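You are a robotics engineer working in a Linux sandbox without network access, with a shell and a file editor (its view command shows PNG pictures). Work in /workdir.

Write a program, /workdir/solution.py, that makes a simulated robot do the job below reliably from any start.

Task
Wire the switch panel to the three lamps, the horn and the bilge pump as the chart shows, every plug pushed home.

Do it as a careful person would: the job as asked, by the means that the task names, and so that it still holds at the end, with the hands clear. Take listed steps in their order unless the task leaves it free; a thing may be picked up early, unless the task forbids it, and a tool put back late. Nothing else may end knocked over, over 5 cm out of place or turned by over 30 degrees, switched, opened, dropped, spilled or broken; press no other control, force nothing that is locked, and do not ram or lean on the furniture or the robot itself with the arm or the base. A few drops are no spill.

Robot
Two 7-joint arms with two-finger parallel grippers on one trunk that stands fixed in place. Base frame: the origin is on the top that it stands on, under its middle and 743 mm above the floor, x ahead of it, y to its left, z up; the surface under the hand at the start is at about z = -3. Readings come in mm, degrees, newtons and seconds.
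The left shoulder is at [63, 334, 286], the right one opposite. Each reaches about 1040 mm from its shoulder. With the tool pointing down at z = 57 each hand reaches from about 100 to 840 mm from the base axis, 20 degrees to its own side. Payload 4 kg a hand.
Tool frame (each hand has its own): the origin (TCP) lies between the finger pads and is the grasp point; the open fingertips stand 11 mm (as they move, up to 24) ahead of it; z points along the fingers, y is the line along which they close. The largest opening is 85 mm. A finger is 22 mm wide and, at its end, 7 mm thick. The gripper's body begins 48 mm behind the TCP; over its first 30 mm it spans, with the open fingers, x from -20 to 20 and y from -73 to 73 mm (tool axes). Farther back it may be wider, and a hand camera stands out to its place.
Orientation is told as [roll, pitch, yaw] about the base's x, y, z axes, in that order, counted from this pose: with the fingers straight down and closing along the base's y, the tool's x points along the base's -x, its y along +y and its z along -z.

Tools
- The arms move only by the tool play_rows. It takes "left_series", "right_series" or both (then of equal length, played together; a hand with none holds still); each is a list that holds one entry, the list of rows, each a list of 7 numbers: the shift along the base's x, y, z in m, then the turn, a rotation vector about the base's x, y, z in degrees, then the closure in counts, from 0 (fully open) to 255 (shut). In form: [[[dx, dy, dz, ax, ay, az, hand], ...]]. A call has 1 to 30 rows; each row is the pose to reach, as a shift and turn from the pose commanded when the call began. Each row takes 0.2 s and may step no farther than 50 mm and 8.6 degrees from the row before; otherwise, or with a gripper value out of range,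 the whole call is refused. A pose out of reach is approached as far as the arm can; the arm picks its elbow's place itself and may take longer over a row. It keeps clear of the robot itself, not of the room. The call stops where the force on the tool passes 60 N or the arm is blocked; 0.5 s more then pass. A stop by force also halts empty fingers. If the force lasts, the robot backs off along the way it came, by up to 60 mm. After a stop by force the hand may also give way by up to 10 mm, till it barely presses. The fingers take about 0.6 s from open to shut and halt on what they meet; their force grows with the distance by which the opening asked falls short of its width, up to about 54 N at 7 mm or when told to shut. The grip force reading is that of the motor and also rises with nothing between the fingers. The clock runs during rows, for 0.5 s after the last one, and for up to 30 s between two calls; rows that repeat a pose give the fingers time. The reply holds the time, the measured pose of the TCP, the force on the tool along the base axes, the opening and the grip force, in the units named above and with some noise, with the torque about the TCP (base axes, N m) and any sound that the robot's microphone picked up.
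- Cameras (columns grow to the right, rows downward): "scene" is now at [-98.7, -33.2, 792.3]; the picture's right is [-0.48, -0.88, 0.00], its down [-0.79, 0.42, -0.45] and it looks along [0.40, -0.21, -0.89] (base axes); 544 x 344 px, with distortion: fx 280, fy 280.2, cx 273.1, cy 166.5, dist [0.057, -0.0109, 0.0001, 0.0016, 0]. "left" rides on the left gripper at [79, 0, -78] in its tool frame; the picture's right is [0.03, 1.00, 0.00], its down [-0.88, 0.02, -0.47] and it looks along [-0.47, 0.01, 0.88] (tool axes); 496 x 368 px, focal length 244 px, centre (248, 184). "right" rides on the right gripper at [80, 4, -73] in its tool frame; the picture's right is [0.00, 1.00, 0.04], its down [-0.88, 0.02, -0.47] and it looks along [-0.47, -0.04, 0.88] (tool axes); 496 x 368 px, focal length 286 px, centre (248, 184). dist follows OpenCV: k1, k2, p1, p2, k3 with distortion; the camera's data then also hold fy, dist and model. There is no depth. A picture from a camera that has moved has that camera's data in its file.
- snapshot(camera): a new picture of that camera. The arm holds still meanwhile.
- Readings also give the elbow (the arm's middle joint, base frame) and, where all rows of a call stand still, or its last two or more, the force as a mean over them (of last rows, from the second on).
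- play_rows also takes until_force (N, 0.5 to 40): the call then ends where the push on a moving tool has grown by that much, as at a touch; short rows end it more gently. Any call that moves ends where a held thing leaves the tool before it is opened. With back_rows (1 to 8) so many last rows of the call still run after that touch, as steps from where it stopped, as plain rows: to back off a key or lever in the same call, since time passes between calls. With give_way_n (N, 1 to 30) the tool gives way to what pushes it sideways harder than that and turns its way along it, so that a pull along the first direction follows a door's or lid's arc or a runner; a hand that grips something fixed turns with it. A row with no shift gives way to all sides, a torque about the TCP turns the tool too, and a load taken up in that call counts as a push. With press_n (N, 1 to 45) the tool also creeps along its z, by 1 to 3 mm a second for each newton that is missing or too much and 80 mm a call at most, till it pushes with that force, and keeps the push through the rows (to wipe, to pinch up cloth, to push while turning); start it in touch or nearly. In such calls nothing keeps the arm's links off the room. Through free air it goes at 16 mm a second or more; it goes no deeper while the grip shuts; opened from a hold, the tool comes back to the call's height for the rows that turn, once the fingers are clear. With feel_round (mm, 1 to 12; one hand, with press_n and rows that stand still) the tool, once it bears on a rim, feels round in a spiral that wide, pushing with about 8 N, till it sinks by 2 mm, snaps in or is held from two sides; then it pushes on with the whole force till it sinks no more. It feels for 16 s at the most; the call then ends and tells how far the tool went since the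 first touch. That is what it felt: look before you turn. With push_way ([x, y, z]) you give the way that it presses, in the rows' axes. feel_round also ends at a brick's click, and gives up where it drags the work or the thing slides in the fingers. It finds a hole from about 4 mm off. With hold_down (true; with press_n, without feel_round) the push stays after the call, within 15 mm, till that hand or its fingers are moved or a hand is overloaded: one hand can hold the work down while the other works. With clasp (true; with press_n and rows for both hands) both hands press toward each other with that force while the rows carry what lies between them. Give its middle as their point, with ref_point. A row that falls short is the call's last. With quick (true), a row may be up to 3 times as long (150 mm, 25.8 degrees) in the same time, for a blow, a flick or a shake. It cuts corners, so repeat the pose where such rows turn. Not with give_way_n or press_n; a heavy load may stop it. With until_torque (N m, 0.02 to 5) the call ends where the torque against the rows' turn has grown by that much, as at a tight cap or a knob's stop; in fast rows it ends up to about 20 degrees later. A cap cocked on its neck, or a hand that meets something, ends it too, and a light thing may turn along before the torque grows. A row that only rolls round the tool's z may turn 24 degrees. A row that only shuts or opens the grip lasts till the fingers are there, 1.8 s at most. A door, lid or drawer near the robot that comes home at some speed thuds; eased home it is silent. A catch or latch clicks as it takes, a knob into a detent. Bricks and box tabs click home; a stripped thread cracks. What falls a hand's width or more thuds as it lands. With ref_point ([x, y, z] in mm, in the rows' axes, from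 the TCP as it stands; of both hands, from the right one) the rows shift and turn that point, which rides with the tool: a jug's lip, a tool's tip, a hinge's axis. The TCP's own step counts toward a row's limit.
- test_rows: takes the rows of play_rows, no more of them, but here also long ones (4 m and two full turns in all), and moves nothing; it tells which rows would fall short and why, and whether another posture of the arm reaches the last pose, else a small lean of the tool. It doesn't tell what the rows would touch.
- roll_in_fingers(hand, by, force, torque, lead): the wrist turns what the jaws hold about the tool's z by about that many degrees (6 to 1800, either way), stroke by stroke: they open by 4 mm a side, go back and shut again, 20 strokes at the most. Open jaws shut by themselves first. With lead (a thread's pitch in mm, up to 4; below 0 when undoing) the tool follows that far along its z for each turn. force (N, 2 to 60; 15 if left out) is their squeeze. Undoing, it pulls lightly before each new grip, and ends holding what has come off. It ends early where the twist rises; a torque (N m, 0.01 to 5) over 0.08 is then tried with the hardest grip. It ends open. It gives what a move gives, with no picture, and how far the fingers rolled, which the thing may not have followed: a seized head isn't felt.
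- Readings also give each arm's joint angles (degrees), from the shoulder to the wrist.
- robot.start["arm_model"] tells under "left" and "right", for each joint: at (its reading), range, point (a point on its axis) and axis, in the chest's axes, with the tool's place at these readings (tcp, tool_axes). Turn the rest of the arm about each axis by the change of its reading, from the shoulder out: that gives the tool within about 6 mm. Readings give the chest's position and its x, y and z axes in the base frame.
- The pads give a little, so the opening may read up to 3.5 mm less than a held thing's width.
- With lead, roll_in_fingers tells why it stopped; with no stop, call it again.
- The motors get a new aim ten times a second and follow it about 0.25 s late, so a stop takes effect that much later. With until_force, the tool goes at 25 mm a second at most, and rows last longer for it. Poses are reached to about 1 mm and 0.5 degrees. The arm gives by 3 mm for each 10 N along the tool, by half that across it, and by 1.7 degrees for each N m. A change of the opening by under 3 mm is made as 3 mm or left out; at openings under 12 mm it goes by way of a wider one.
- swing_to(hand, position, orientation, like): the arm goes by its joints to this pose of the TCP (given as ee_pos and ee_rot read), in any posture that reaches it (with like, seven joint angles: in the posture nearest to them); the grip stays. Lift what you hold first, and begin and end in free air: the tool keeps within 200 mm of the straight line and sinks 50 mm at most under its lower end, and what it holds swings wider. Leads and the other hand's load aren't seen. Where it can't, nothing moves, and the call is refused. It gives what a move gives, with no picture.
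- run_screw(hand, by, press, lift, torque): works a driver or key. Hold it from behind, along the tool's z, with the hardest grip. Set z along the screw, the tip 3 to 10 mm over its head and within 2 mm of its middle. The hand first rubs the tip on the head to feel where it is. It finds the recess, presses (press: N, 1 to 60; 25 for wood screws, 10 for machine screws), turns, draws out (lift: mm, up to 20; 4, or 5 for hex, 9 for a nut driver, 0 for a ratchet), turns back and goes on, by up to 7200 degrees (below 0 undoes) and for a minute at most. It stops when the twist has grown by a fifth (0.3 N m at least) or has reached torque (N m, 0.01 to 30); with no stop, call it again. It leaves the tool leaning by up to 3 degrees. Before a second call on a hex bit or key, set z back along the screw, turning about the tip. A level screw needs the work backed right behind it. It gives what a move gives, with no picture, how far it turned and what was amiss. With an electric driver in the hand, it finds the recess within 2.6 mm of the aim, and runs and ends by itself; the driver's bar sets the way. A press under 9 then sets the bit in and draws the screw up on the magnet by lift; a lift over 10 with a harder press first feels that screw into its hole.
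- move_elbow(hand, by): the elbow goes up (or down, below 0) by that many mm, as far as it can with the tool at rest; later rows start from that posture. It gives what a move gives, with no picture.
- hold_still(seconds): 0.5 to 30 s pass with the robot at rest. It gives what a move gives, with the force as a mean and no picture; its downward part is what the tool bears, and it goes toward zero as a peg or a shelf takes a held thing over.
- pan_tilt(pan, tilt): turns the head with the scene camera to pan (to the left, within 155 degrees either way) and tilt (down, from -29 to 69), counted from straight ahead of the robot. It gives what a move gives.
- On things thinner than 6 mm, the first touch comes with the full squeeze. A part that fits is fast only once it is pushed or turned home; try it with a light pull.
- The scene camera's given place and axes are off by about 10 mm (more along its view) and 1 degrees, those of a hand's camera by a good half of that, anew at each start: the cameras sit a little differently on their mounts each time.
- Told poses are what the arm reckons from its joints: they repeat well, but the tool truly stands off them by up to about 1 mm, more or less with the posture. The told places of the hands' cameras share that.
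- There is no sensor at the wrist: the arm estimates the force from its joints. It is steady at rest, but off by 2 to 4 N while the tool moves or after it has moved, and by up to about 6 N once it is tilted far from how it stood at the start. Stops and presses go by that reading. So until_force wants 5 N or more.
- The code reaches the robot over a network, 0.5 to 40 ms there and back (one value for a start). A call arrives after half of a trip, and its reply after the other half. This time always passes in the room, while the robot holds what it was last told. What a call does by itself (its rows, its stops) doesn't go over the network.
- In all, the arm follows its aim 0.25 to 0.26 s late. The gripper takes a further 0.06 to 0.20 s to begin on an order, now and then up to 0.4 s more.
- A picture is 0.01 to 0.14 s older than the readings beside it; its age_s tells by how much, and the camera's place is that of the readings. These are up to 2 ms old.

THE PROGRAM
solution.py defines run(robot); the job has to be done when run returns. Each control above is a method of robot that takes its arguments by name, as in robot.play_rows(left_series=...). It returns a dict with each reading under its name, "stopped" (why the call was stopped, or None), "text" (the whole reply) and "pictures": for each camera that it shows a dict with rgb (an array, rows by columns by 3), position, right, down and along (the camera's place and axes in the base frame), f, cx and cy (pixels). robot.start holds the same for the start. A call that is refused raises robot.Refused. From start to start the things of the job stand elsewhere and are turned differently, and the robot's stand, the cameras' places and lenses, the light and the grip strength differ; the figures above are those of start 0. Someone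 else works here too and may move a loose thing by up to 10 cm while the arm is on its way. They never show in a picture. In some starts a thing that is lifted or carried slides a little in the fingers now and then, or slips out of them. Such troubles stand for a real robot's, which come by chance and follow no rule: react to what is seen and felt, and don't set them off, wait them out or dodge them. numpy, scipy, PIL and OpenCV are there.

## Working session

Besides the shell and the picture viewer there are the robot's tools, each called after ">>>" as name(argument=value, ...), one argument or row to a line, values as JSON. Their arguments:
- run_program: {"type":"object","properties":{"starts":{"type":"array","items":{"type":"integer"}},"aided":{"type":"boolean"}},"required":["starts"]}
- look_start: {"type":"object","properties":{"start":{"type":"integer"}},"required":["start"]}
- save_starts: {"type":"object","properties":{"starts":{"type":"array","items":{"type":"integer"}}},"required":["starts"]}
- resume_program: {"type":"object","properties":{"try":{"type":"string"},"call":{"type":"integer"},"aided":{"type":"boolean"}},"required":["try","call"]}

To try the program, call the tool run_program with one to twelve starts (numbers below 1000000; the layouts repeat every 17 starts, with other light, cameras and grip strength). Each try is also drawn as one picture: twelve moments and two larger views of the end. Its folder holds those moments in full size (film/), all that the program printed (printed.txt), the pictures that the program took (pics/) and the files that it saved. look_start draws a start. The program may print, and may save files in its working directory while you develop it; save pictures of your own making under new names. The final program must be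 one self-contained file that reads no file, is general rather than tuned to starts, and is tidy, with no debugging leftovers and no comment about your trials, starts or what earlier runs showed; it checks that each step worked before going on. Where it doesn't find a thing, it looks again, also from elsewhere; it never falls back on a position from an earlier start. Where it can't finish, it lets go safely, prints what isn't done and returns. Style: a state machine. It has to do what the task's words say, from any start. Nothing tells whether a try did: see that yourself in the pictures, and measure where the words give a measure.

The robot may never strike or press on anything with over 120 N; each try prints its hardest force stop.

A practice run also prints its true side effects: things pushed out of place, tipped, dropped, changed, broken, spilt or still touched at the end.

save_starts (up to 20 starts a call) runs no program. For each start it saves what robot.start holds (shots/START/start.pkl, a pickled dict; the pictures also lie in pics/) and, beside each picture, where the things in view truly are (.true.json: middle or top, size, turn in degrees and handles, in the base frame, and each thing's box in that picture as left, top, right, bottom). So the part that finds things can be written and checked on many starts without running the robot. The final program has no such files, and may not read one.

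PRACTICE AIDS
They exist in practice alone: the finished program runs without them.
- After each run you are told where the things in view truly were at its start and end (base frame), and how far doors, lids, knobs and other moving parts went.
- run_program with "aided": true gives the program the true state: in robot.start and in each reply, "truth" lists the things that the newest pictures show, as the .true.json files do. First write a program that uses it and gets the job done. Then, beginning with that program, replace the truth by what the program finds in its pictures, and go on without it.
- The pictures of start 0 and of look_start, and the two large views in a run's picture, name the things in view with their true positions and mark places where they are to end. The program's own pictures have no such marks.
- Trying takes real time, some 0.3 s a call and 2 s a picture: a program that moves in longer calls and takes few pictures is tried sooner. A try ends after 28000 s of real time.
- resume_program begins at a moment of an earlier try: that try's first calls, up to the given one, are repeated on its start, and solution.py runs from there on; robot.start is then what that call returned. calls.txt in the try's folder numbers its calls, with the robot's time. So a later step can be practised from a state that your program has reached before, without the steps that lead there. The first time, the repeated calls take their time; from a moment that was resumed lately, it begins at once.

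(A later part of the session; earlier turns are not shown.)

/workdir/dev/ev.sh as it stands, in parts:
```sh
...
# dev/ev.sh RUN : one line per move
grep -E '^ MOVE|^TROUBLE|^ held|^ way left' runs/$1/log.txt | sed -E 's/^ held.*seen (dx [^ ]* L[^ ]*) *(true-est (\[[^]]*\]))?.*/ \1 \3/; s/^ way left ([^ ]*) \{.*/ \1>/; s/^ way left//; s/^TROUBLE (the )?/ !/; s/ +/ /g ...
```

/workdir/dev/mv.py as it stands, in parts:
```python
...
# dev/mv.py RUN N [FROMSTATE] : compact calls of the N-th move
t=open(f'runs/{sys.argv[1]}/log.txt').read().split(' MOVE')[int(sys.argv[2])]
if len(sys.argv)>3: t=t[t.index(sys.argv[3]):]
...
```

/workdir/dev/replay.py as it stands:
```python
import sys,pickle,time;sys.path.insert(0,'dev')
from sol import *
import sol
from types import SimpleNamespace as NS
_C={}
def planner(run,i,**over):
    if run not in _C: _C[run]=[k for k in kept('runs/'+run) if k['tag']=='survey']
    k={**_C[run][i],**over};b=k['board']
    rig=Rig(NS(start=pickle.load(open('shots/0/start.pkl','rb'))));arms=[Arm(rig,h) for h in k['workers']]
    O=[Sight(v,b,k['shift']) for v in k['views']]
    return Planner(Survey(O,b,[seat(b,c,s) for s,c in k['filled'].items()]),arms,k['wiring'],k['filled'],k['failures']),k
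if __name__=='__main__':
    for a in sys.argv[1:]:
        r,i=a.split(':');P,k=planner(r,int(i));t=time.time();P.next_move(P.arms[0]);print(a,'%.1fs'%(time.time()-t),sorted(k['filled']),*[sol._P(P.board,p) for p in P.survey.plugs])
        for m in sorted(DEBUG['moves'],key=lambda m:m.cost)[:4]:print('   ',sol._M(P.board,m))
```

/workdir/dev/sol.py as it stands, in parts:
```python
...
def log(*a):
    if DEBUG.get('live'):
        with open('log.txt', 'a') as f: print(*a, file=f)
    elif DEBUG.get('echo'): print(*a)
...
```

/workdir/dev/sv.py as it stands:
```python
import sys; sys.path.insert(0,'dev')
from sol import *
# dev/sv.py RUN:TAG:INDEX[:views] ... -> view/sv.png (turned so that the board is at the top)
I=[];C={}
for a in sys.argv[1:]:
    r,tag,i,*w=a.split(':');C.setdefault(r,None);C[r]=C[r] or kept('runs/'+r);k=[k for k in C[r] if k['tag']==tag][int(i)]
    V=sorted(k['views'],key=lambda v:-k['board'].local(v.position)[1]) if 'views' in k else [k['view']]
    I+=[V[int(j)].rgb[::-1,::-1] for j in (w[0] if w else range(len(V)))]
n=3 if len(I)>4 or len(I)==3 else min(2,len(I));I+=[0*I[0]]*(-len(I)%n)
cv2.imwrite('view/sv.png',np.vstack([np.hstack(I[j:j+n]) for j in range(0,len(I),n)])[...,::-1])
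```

>>> run_program(
  starts=[0,1,2,6,10,14],
  aided=true,
)

```text
start 0: the program ran to its end; ended at 1293 s after 811 calls; force stops 0; side effects: none; picture: runs/015_start0/film.png
truly, at the start (base frame, mm): red lead middle [218.0, 86.0, 3.0]; red plug middle [300.0, 69.0, 5.0], turned -107.0 degrees; red plug middle [324.0, 80.0, 6.0], turned -110.0 degrees; yellow lead middle [231.0, 151.0, 2.0]; yellow plug middle [301.0, 213.0, 5.0], turned -70.0 degrees; yellow plug middle [326.0, 199.0, 5.0], turned -46.0 degrees; white lead middle [271.0, -248.0, 0.0]; white plug middle [338.0, -158.0, 5.0], turned -50.0 degrees; white plug middle [377.0, -232.0, 5.0], turned -67.0 degrees; brown lead middle [220.0, -387.0, 0.0]; brown plug middle [290.0, -361.0, 5.0], turned -97.0 degrees; brown plug middle [337.0, -364.0, 5.0], turned -70.0 degrees; green lead middle [271.0, -63.0, 0.0]; green plug middle [373.0, -19.0, 5.0], turned -80.0 degrees; green plug middle [372.0, -102.0, 5.0], turned -97.0 degrees; wiring chart middle [653.0, -85.0, 141.0], turned -88.0 degrees
truly, at the end (base frame, mm): red lead middle [125.0, -144.0, 1.0]; red plug middle [222.0, -110.0, 5.0], turned -80.0 degrees; red plug middle [197.0, -98.0, 5.0], turned -61.0 degrees; yellow lead middle [313.0, 28.0, 19.0]; yellow plug middle [394.0, 148.0, 35.0], turned -88.0 degrees; yellow plug middle [397.0, -89.0, 34.0], turned -90.0 degrees; white lead middle [308.0, -49.0, 41.0]; white plug middle [396.0, -136.0, 34.0], turned 90.0 degrees; white plug middle [396.0, 58.0, 34.0], turned -89.0 degrees; brown lead middle [302.0, -258.0, 15.0]; brown plug middle [398.0, -183.0, 33.0], turned -90.0 degrees; brown plug middle [399.0, -331.0, 34.0], turned -90.0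 degrees; green lead middle [307.0, -325.0, 15.0]; green plug middle [398.0, -230.0, 34.0], turned -89.0 degrees; green plug middle [399.0, -425.0, 33.0], turned -93.0 degrees
Not wired: red. Last setback: no loose plug can be taken.

start 1: the program ran to its end; ended at 594 s after 386 calls; force stops 0; side effects: none; picture: runs/015_start1/film.png
truly, at the start (base frame, mm): red lead middle [287.0, 215.0, 2.0]; red plug middle [383.0, 262.0, 7.0], turned -81.0 degrees; red plug middle [393.0, 198.0, 7.0], turned -81.0 degrees; yellow lead middle [180.0, 334.0, 2.0]; yellow plug middle [286.0, 364.0, 7.0], turned -94.0 degrees; yellow plug middle [277.0, 303.0, 7.0], turned -77.0 degrees; white lead middle [259.0, -71.0, 2.0]; white plug middle [356.0, -16.0, 7.0], turned -70.0 degrees; white plug middle [353.0, -62.0, 7.0], turned -62.0 degrees; brown lead middle [224.0, -210.0, 2.0]; brown plug middle [343.0, -178.0, 7.0], turned -84.0 degrees; brown plug middle [303.0, -270.0, 7.0], turned -104.0 degrees; green lead middle [235.0, 104.0, 2.0]; green plug middle [356.0, 121.0, 7.0], turned -92.0 degrees; green plug middle [306.0, 33.0, 7.0], turned -121.0 degrees; wiring chart middle [654.0, 102.0, 148.0], turned -90.0 degrees
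truly, at the end (base frame, mm): red lead middle [349.0, 281.0, 22.0]; red plug middle [420.0, 418.0, 36.0], turned -90.0 degrees; red plug middle [418.0, 140.0, 36.0], turned -91.0 degrees; yellow lead middle [335.0, 211.0, 23.0]; yellow plug middle [419.0, 329.0, 36.0], turned -90.0 degrees; yellow plug middle [418.0, 92.0, 36.0], turned -91.0 degrees; white lead middle [327.0, 140.0, 17.0]; white plug middle [419.0, 238.0, 36.0], turned -90.0 degrees; white plug middle [418.0, 44.0, 36.0], turned -91.0 degrees; brown lead middle [341.0, -85.0, 63.0]; brown plug middle [417.0, -5.0, 36.0], turned -90.0 degrees; brown plug middle [416.0, -152.0, 36.0], turned -90.0 degrees; green lead middle [371.0, -119.0, 62.0]; green plug middle [415.0, -245.0, 36.0], turned -94.0 degrees; green plug middle [417.0, -53.0, 37.0], turned 179.0 degrees
All five leads are wired.

start 2: the program ran to its end; ended at 619 s after 397 calls; force stops 0; side effects: none; picture: runs/015_start2/film.png
truly, at the start (base frame, mm): red lead middle [727.0, 118.0, -6.0]; red plug middle [719.0, 10.0, -2.0], turned 148.0 degrees; red plug middle [680.0, 40.0, -2.0], turned 137.0 degrees; yellow lead middle [825.0, 287.0, -6.0]; yellow plug middle [825.0, 172.0, -2.0], turned 168.0 degrees; yellow plug middle [737.0, 220.0, -2.0], turned 142.0 degrees; white lead middle [293.0, 75.0, -6.0]; white plug middle [396.0, 68.0, -2.0], turned -110.0 degrees; white plug middle [360.0, -29.0, -2.0], turned -126.0 degrees; brown lead middle [180.0, 122.0, -6.0]; brown plug middle [229.0, 23.0, -2.0], turned -165.0 degrees; brown plug middle [140.0, 17.0, -2.0], turned 174.0 degrees; green lead middle [517.0, 134.0, -6.0]; green plug middle [625.0, 71.0, -2.0], turned -134.0 degrees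; green plug middle [491.0, 17.0, -2.0], turned -178.0 degrees; wiring chart middle [577.0, -254.0, 132.0], turned -170.0 degrees
truly, at the end (base frame, mm): red lead middle [717.0, 69.0, 13.0]; red plug middle [863.0, 15.0, 27.0], turned -172.0 degrees; red plug middle [587.0, -16.0, 27.0], turned -176.0 degrees; yellow lead middle [646.0, 75.0, 10.0]; yellow plug middle [773.0, 5.0, 27.0], turned -172.0 degrees; yellow plug middle [539.0, -21.0, 27.0], turned -175.0 degrees; white lead middle [580.0, 76.0, 9.0]; white plug middle [684.0, -4.0, 27.0], turned -172.0 degrees; white plug middle [491.0, -27.0, 27.0], turned -174.0 degrees; brown lead middle [360.0, 37.0, 12.0]; brown plug middle [297.0, -50.0, 27.0], turned -173.0 degrees; brown plug middle [443.0, -33.0, 27.0], turned -173.0 degrees; green lead middle [289.0, 43.0, 10.0]; green plug middle [395.0, -38.0, 27.0], turned -173.0 degrees; green plug middle [203.0, -60.0, 27.0], turned -175.0 degrees; wiring chart middle [577.0, -254.0, 132.0], turned -170.0 degrees
All five leads are wired.

start 6: the program ran to its end; ended at 637 s after 416 calls; force stops 0; side effects: none; picture: runs/015_start6/film.png
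truly, at the start (base frame, mm): red lead middle [199.0, -15.0, -2.0]; red plug middle [305.0, 15.0, 0.0], turned -98.0 degrees; red plug middle [287.0, -38.0, 0.0], turned -65.0 degrees; yellow lead middle [186.0, 167.0, -5.0]; yellow plug middle [289.0, 177.0, 0.0], turned -95.0 degrees; yellow plug middle [283.0, 113.0, 0.0], turned -105.0 degrees; white lead middle [211.0, -160.0, -5.0]; white plug middle [340.0, -167.0, 0.0], turned -99.0 degrees; white plug middle [256.0, -255.0, 0.0], turned -133.0 degrees; brown plug middle [193.0, -347.0, 0.0], turned -26.0 degrees; brown plug middle [234.0, -375.0, 0.0], turned -26.0 degrees; green lead middle [208.0, -47.0, -2.0]; green plug middle [298.0, -112.0, 0.0], turned -134.0 degrees; green plug middle [260.0, -118.0, 0.0], turned -158.0 degrees; wiring chart middle [639.0, -163.0, 153.0], turned -101.0 degrees
truly, at the end (base frame, mm): red lead middle [336.0, 61.0, 13.0]; red plug middle [433.0, 182.0, 30.0], turned -99.0 degrees; red plug middle [379.0, -86.0, 29.0], turned -104.0 degrees; yellow lead middle [310.0, -4.0, 11.0]; yellow plug middle [416.0, 94.0, 30.0], turned -100.0 degrees; yellow plug middle [369.0, -135.0, 30.0], turned -103.0 degrees; white lead middle [289.0, -72.0, 10.0]; white plug middle [398.0, 7.0, 30.0], turned -101.0 degrees; white plug middle [359.0, -184.0, 30.0], turned -102.0 degrees; brown lead middle [239.0, -284.0, 10.0]; brown plug middle [349.0, -233.0, 29.0], turned -101.0 degrees; brown plug middle [321.0, -376.0, 30.0], turned -102.0 degrees; green lead middle [229.0, -354.0, 13.0]; green plug middle [339.0, -282.0, 29.0], turned -101.0 degrees; green plug middle [302.0, -469.0, 29.0], turned -102.0 degrees
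All five leads are wired.

start 10: the program ran to its end; ended at 893 s after 571 calls; force stops 0; side effects: none; picture: runs/015_start10/film.png
truly, at the start (base frame, mm): red lead middle [208.0, 155.0, 3.0]; red plug middle [300.0, 99.0, 6.0], turned -134.0 degrees; red plug middle [267.0, 72.0, 5.0], turned -128.0 degrees; yellow lead middle [269.0, 212.0, 1.0]; yellow plug middle [359.0, 243.0, 5.0], turned -91.0 degrees; yellow plug middle [377.0, 210.0, 5.0], turned -75.0 degrees; white lead middle [241.0, -110.0, 1.0]; white plug middle [355.0, -92.0, 5.0], turned -97.0 degrees; white plug middle [328.0, -175.0, 5.0], turned -109.0 degrees; brown lead middle [267.0, -277.0, 1.0]; brown plug middle [375.0, -257.0, 5.0], turned -100.0 degrees; brown plug middle [354.0, -359.0, 5.0], turned -121.0 degrees; green lead middle [272.0, 11.0, 1.0]; green plug middle [380.0, 24.0, 5.0], turned -102.0 degrees; green plug middle [367.0, -38.0, 5.0], turned -102.0 degrees; wiring chart middle [666.0, -45.0, 161.0], turned -92.0 degrees
truly, at the end (base frame, mm): red lead middle [338.0, 154.0, 32.0]; red plug middle [418.0, 296.0, 35.0], turned -90.0 degrees; red plug middle [403.0, 21.0, 35.0], turned -94.0 degrees; yellow lead middle [356.0, 116.0, 39.0]; yellow plug middle [402.0, -28.0, 35.0], turned -95.0 degrees; yellow plug middle [414.0, 207.0, 35.0], turned -93.0 degrees; white lead middle [328.0, 14.0, 21.0]; white plug middle [409.0, 117.0, 35.0], turned -92.0 degrees; white plug middle [400.0, -77.0, 35.0], turned -93.0 degrees; brown lead middle [296.0, -194.0, 16.0]; brown plug middle [397.0, -127.0, 35.0], turned -92.0 degrees; brown plug middle [390.0, -272.0, 35.0], turned -94.0 degrees; green lead middle [297.0, -267.0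, 16.0]; green plug middle [395.0, -175.0, 35.0], turned -93.0 degrees; green plug middle [385.0, -367.0, 34.0], turned -94.0 degrees
All five leads are wired.

start 14: the program ran to its end; ended at 765 s after 510 calls; force stops 0; side effects: none; picture: runs/015_start14/film.png
truly, at the start (base frame, mm): red lead middle [513.0, 113.0, -1.0]; red plug middle [591.0, 59.0, 1.0], turned -142.0 degrees; red plug middle [566.0, 26.0, 3.0], turned -159.0 degrees; yellow lead middle [783.0, 232.0, -3.0]; yellow plug middle [743.0, 149.0, 1.0], turned 130.0 degrees; yellow plug middle [682.0, 168.0, 1.0], turned 132.0 degrees; white lead middle [296.0, 83.0, -2.0]; white plug middle [395.0, 34.0, 1.0], turned -130.0 degrees; white plug middle [346.0, -11.0, 1.0], turned -128.0 degrees; brown lead middle [211.0, 86.0, -3.0]; brown plug middle [259.0, -8.0, 1.0], turned -168.0 degrees; brown plug middle [193.0, -23.0, 1.0], turned 180.0 degrees; green lead middle [457.0, 85.0, -2.0]; green plug middle [505.0, -9.0, 1.0], turned -152.0 degrees; green plug middle [430.0, -21.0, 1.0], turned 176.0 degrees; wiring chart middle [551.0, -272.0, 155.0], turned -174.0 degrees
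truly, at the end (base frame, mm): red lead middle [664.0, 54.0, 22.0]; red plug middle [814.0, 1.0, 31.0], turned -170.0 degrees; red plug middle [542.0, -26.0, 30.0], turned -176.0 degrees; yellow lead middle [601.0, 66.0, 18.0]; yellow plug middle [726.0, -8.0, 31.0], turned -174.0 degrees; yellow plug middle [492.0, -31.0, 31.0], turned -176.0 degrees; white lead middle [501.0, 21.0, 28.0]; white plug middle [442.0, -36.0, 32.0], turned -174.0 degrees; white plug middle [636.0, -17.0, 31.0], turned -173.0 degrees; brown lead middle [337.0, 41.0, 16.0]; brown plug middle [393.0, -41.0, 31.0], turned -175.0 degrees; brown plug middle [249.0, -56.0, 31.0], turned -175.0 degrees; green lead middle [247.0, 37.0, 12.0]; green plug middle [343.0, -46.0, 32.0], turned -173.0 degrees; green plug middle [154.0, -65.0, 31.0], turned -175.0 degrees; wiring chart middle [551.0, -272.0, 155.0], turned -174.0 degrees
All five leads are wired.
```

```bash
cd /workdir && cat > dev/ev.py <<'E'
import sys,re,glob
# dev/ev.py RUNPREFIX : clean moves as colour+socket, others in full with their move number and survey index
for d in sorted(glob.glob(f'runs/{sys.argv[1]}'+('' if '_' in sys.argv[1] else '_*'))):
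    T=open(d+'/log.txt').read().split(' MOVE');print('\n=='+d[5:],*re.findall('TROUBLE.*',T[0]),end=' ');sv=T[0].count('SURVEY\n')
    for n,t in enumerate(T[1:],1):
        h=t.split('\n')[0];W=[x.replace(' {}','').strip() for x in re.findall(' way left (.*)',t)];X=re.findall('TROUBLE (?:the )?(.*)',t)
        if not X and len(W)==2 and W[1].endswith(' snap'): print(h.split()[2][0]+h.split()[-1],end=' ')
        else:
            X=[f'!{x}'+(f' x{X.count(x)}' if X.count(x)>1 else '') for x in dict.fromkeys(X)]
            print(re.sub(' +',' ',f'\n  m{n} s{sv-1}'+h.replace(' p0 L0.00','')+' '+' '.join(re.findall(r' held.*true-est (.*)',t)+W+X)),end='\n  ')
        sv+=t.count('SURVEY\n')
print()
E
python3 dev/ev.py 015 | grep -v '^ *$'
```

```text
==015_start0 b3 g9 
 m3 s2 2.9 r g(-125,-81,2 h58) w7 a0 g16 r4 p0 c1.3 -> g(-81,-160,2 h58) 
 m4 s3 2.8 l g(-90,-166,2 h53) w7 a0 g21 r0 p0 c0.7 -> g(-158,-108,2 h53) 
 m5 s4 0.7 l g(-126,-50,9 h71 p0 L0.89) w15 a8 g27 r0 p0 c1.5 -> g(-94,-132,8 h45) 
  g4 
 m7 s6 2.7 l b(-171,-145,2 h-53) w7 a0 g21 r0 p0 c0.9 -> b(-239,-87,2 h-53) 
 m8 s7 0.8 l b(-227,-140,11 h-97 p-12 L0.88) w15 a14 g29 r0 p-12 c1.7 -> b(-198,-180,8 h-45) 
 m9 s8 4.9 l y(-84,335,8 h45 p0 L0.87) w15 a-19 g25 r0 p0 c1.9 -> y(-86,404,8 h45) 
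 m10 s9 4.9 l y(-90,405,8 h47 p0 L0.84) w15 a-4 g27 r0 p0 c0.9 -> 1 [-1.2 0.5 1.5] yaw -0 tilt 85 4.8 1.3 -0.4 snap
 m11 s10 -0.2 l y(-117,257,11 h66 p8 L0.82) w15 a-4 g27 r0 p8 c0.6 -> 6 [-1.8 -0.3 -0.7] yaw 1 tilt 80 8.3 8.3 felt 2.9 0.4 snap
 m12 s11 5.7 l w(-89,-80,8 h22 p0 L0.87) w15 a-19 g20 r0 p0 c3.4 -> w(-86,12,8 h22) 
 m13 s12 1.9 l w(-90,15,8 h41 p0 L0.87) w15 a-4 g29 r0 p0 c0.6 -> 7 [-0.8 -0. 1.2] yaw -0 tilt 84 5.7 1.4 -0.1 snap
  b8 
 m15 s14 6.1 r r(-164,230,2 h-36) w7 a0 g21 r0 p0 c0.7 -> r(-248,261,2 h-36) 
 m16 s15 7.1 r w(-110,-85,8 h-71 p0 L0.90) w15 a-4 g29 r0 p0 c2.1 -> 2 [-0.8 0.4 0.8] yaw 180 tilt 86 7.1 1.2 snap !no loose plug can be taken x2
 m17 s18 7.4 r r(-268,223,2 h29) w7 a0 g21 r0 p5 c0.8 -> r(-253,134,2 h29) 
 m18 s19 6.0 r r(-231,158,2 h48) w7 a0 g21 r0 p0 c0.6 -> r(-276,81,2 h48) 
 m19 s20 5.1 r r(-203,106,8 h4 p0 L0.87) w15 a14 g29 r0 p0 c2.2 -> r(-198,68,8 h4) 
 m20 s21 4.8 r r(-199,68,8 h4 p0 L0.88) w15 a14 g29 r0 p0 c1.7 -> r(-182,36,8 h4) 
 m21 s22 4.8 r r(-183,37,7 h5 p0 L0.85) w15 a14 g29 r0 p0 c1.7 -> r(-198,4,8 h5) 
 m22 s23 4.8 r r(-198,4,8 h5 p0 L0.89) w15 a14 g29 r0 p0 c1.6 -> r(-166,-12,8 h5) 
 m23 s24 4.8 r r(-167,-12,8 h5 p0 L0.88) w15 a14 g29 r0 p0 c1.6 -> r(-190,52,8 h5) 
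 m24 s25 5.5 l r(-191,52,8 h5 p0 L0.87) w15 a14 g29 r0 p0 c3.0 -> r(-174,20,8 h5) 
 m25 s26 5.4 l r(-175,21,8 h6 p0 L0.85) w15 a14 g25 r0 p0 c2.7 -> r(-190,-12,8 h6) 
 m26 s27 5.5 l r(-191,-11,7 h7 p0 L0.85) w15 a14 g29 r0 p0 c3.1 -> r(-166,-36,8 h7) 
 m27 s28 5.3 l r(-167,-35,8 h8 p0 L0.86) w15 a14 g27 r0 p0 c2.5 -> r(-134,-20,8 h8) 
 m28 s29 5.2 r r(-135,-19,8 h9 p0 L0.83) w15 a14 g29 r0 p0 c2.5 -> r(-190,28,8 h9) 
==015_start1 r5 r0 w7 b3 b8 g9 g4 w2 y1 y6 
==015_start10 r5 w7 b3 b8 g9 g4 w2 r0 
 m9 s8 0.8 r y(-47,286,8 h18 p0 L0.88) w16 a-4 g27 r0 p0 c0.8 -> 1 !cord holds the plug back
 m10 s9 1.1 r y(-100,208,8 h16 p0 L0.78) w16 a0 g27 r0 p0 c1.1 -> 1 !cord holds the plug back
 m11 s10 6.1 r y(-145,224,2 h17) w7 a0 g21 r0 p0 c0.6 -> y(-228,189,2 h17) 
  y1 
 m13 s12 2.5 r y(-110,25,2 h85) w7 a0 g21 r0 p0 c0.6 -> y(-176,-37,2 h85) 
 m14 s13 2.5 r y(-176,43,2 h37) w7 a0 g21 r0 p0 c0.6 -> y(-262,69,2 h37) 
 m15 s14 0.8 r y(-83,46,14 h29 p0 L0.77) w16 a14 g30 r0 p0 c1.5 -> y(-198,84,8 h29) 
 m16 s15 2.3 r y(-219,45,2 h58) w7 a0 g21 r0 p0 c0.6 -> y(-278,-9,2 h58) 
 m17 s16 1.2 r y(-160,62,10 h85 p2 L0.84) w16 a14 g30 r0 p-4 c2.4 -> y(-198,84,8 h45) 
 m18 s17 -1.2 l y(-184,78,9 h104 p0 L0.77) w16 a0 g30 r0 p0 c1.8 -> 6 [-0.5 -0.6 2.1] yaw -0 tilt 85 7.2 3.8 -0.3 snap
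==015_start14 r5 
 m2 s1 1.1 l r(-36,144,8 h-55 p0 L0.81) w16 a-19 g30 r4 p-5 c2.1 -> r(-86,228,8 h-45) 
  b3 g9 r0 y1 y6 w7 b8 
 m10 s9 -2.4 l w(-153,91,11 h101 p0 L0.84) w16 a-4 g30 r0 p0 c0.6 -> 2 !fingers closed to 22.0 mm, not on the white lead alone
 m11 s10 -1.1 l w(-156,91,10 h103 p0 L0.84) w16 a-8 g27 r0 p0 c1.9 -> 2 !fingers closed to 22.4 mm, not on the white lead alone
 m12 s11 -0.2 l w(-158,90,11 h105 p0 L0.84) w16 a0 g30 r0 p0 c2.8 -> 2 !fingers closed to 22.4 mm, not on the white lead alone
 m13 s12 0.7 l g(-147,-3,11 h103 p0 L0.75) w16 a8 g30 r0 p0 c1.4 -> g(-86,-100,8 h45) !fingers closed to 21.1 mm, not on the green lead alone
 m14 s13 0.7 l w(-160,89,10 h105 p0 L0.87) w16 a-4 g27 r0 p0 c3.7 -> 2 !fingers closed to 21.6 mm, not on the white lead alone
 m15 s14 1.9 l w(-163,88,10 h108 p0 L0.86) w16 a-8 g27 r0 p0 c4.9 -> 2 !fingers closed to 22.0 mm, not on the white lead alone
 m16 s15 1.2 l g(-147,-6,10 h103 p0 L0.75) w16 a2 g25 r0 p0 c2.4 -> g(-86,-100,8 h45) 
  g4 w2 
==015_start2 y1 r0 r5 g9 y6 w7 w2 g4 b3 
 m10 s9 0.7 l b(-123,-160,8 h-69 p0 L0.73) w15 a8 g27 r0 p0 c1.4 -> b(-94,-180,8 h-45) 
  b8 
==015_start6 TROUBLE the chart's rows are not all in view r5 r0 b3 g9 
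 m5 s4 -1.2 r g(-114,-13,9 h57 p0 L0.90) w16 a-4 g30 r0 p5 c0.8 -> 4 [-1.9 0.2 2.5] yaw 0 tilt 83 4.1 3.0 0.6 snap
  y1 y6 w7 w2 b8 
```

```bash
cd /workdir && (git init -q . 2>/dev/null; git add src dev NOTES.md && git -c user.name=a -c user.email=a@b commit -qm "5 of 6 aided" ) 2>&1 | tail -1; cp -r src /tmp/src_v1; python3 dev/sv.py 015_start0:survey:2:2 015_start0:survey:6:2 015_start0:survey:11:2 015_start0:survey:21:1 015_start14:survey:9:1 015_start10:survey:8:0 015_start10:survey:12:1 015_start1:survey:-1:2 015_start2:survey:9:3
```

```text
bash: line 139: git: command not found
```

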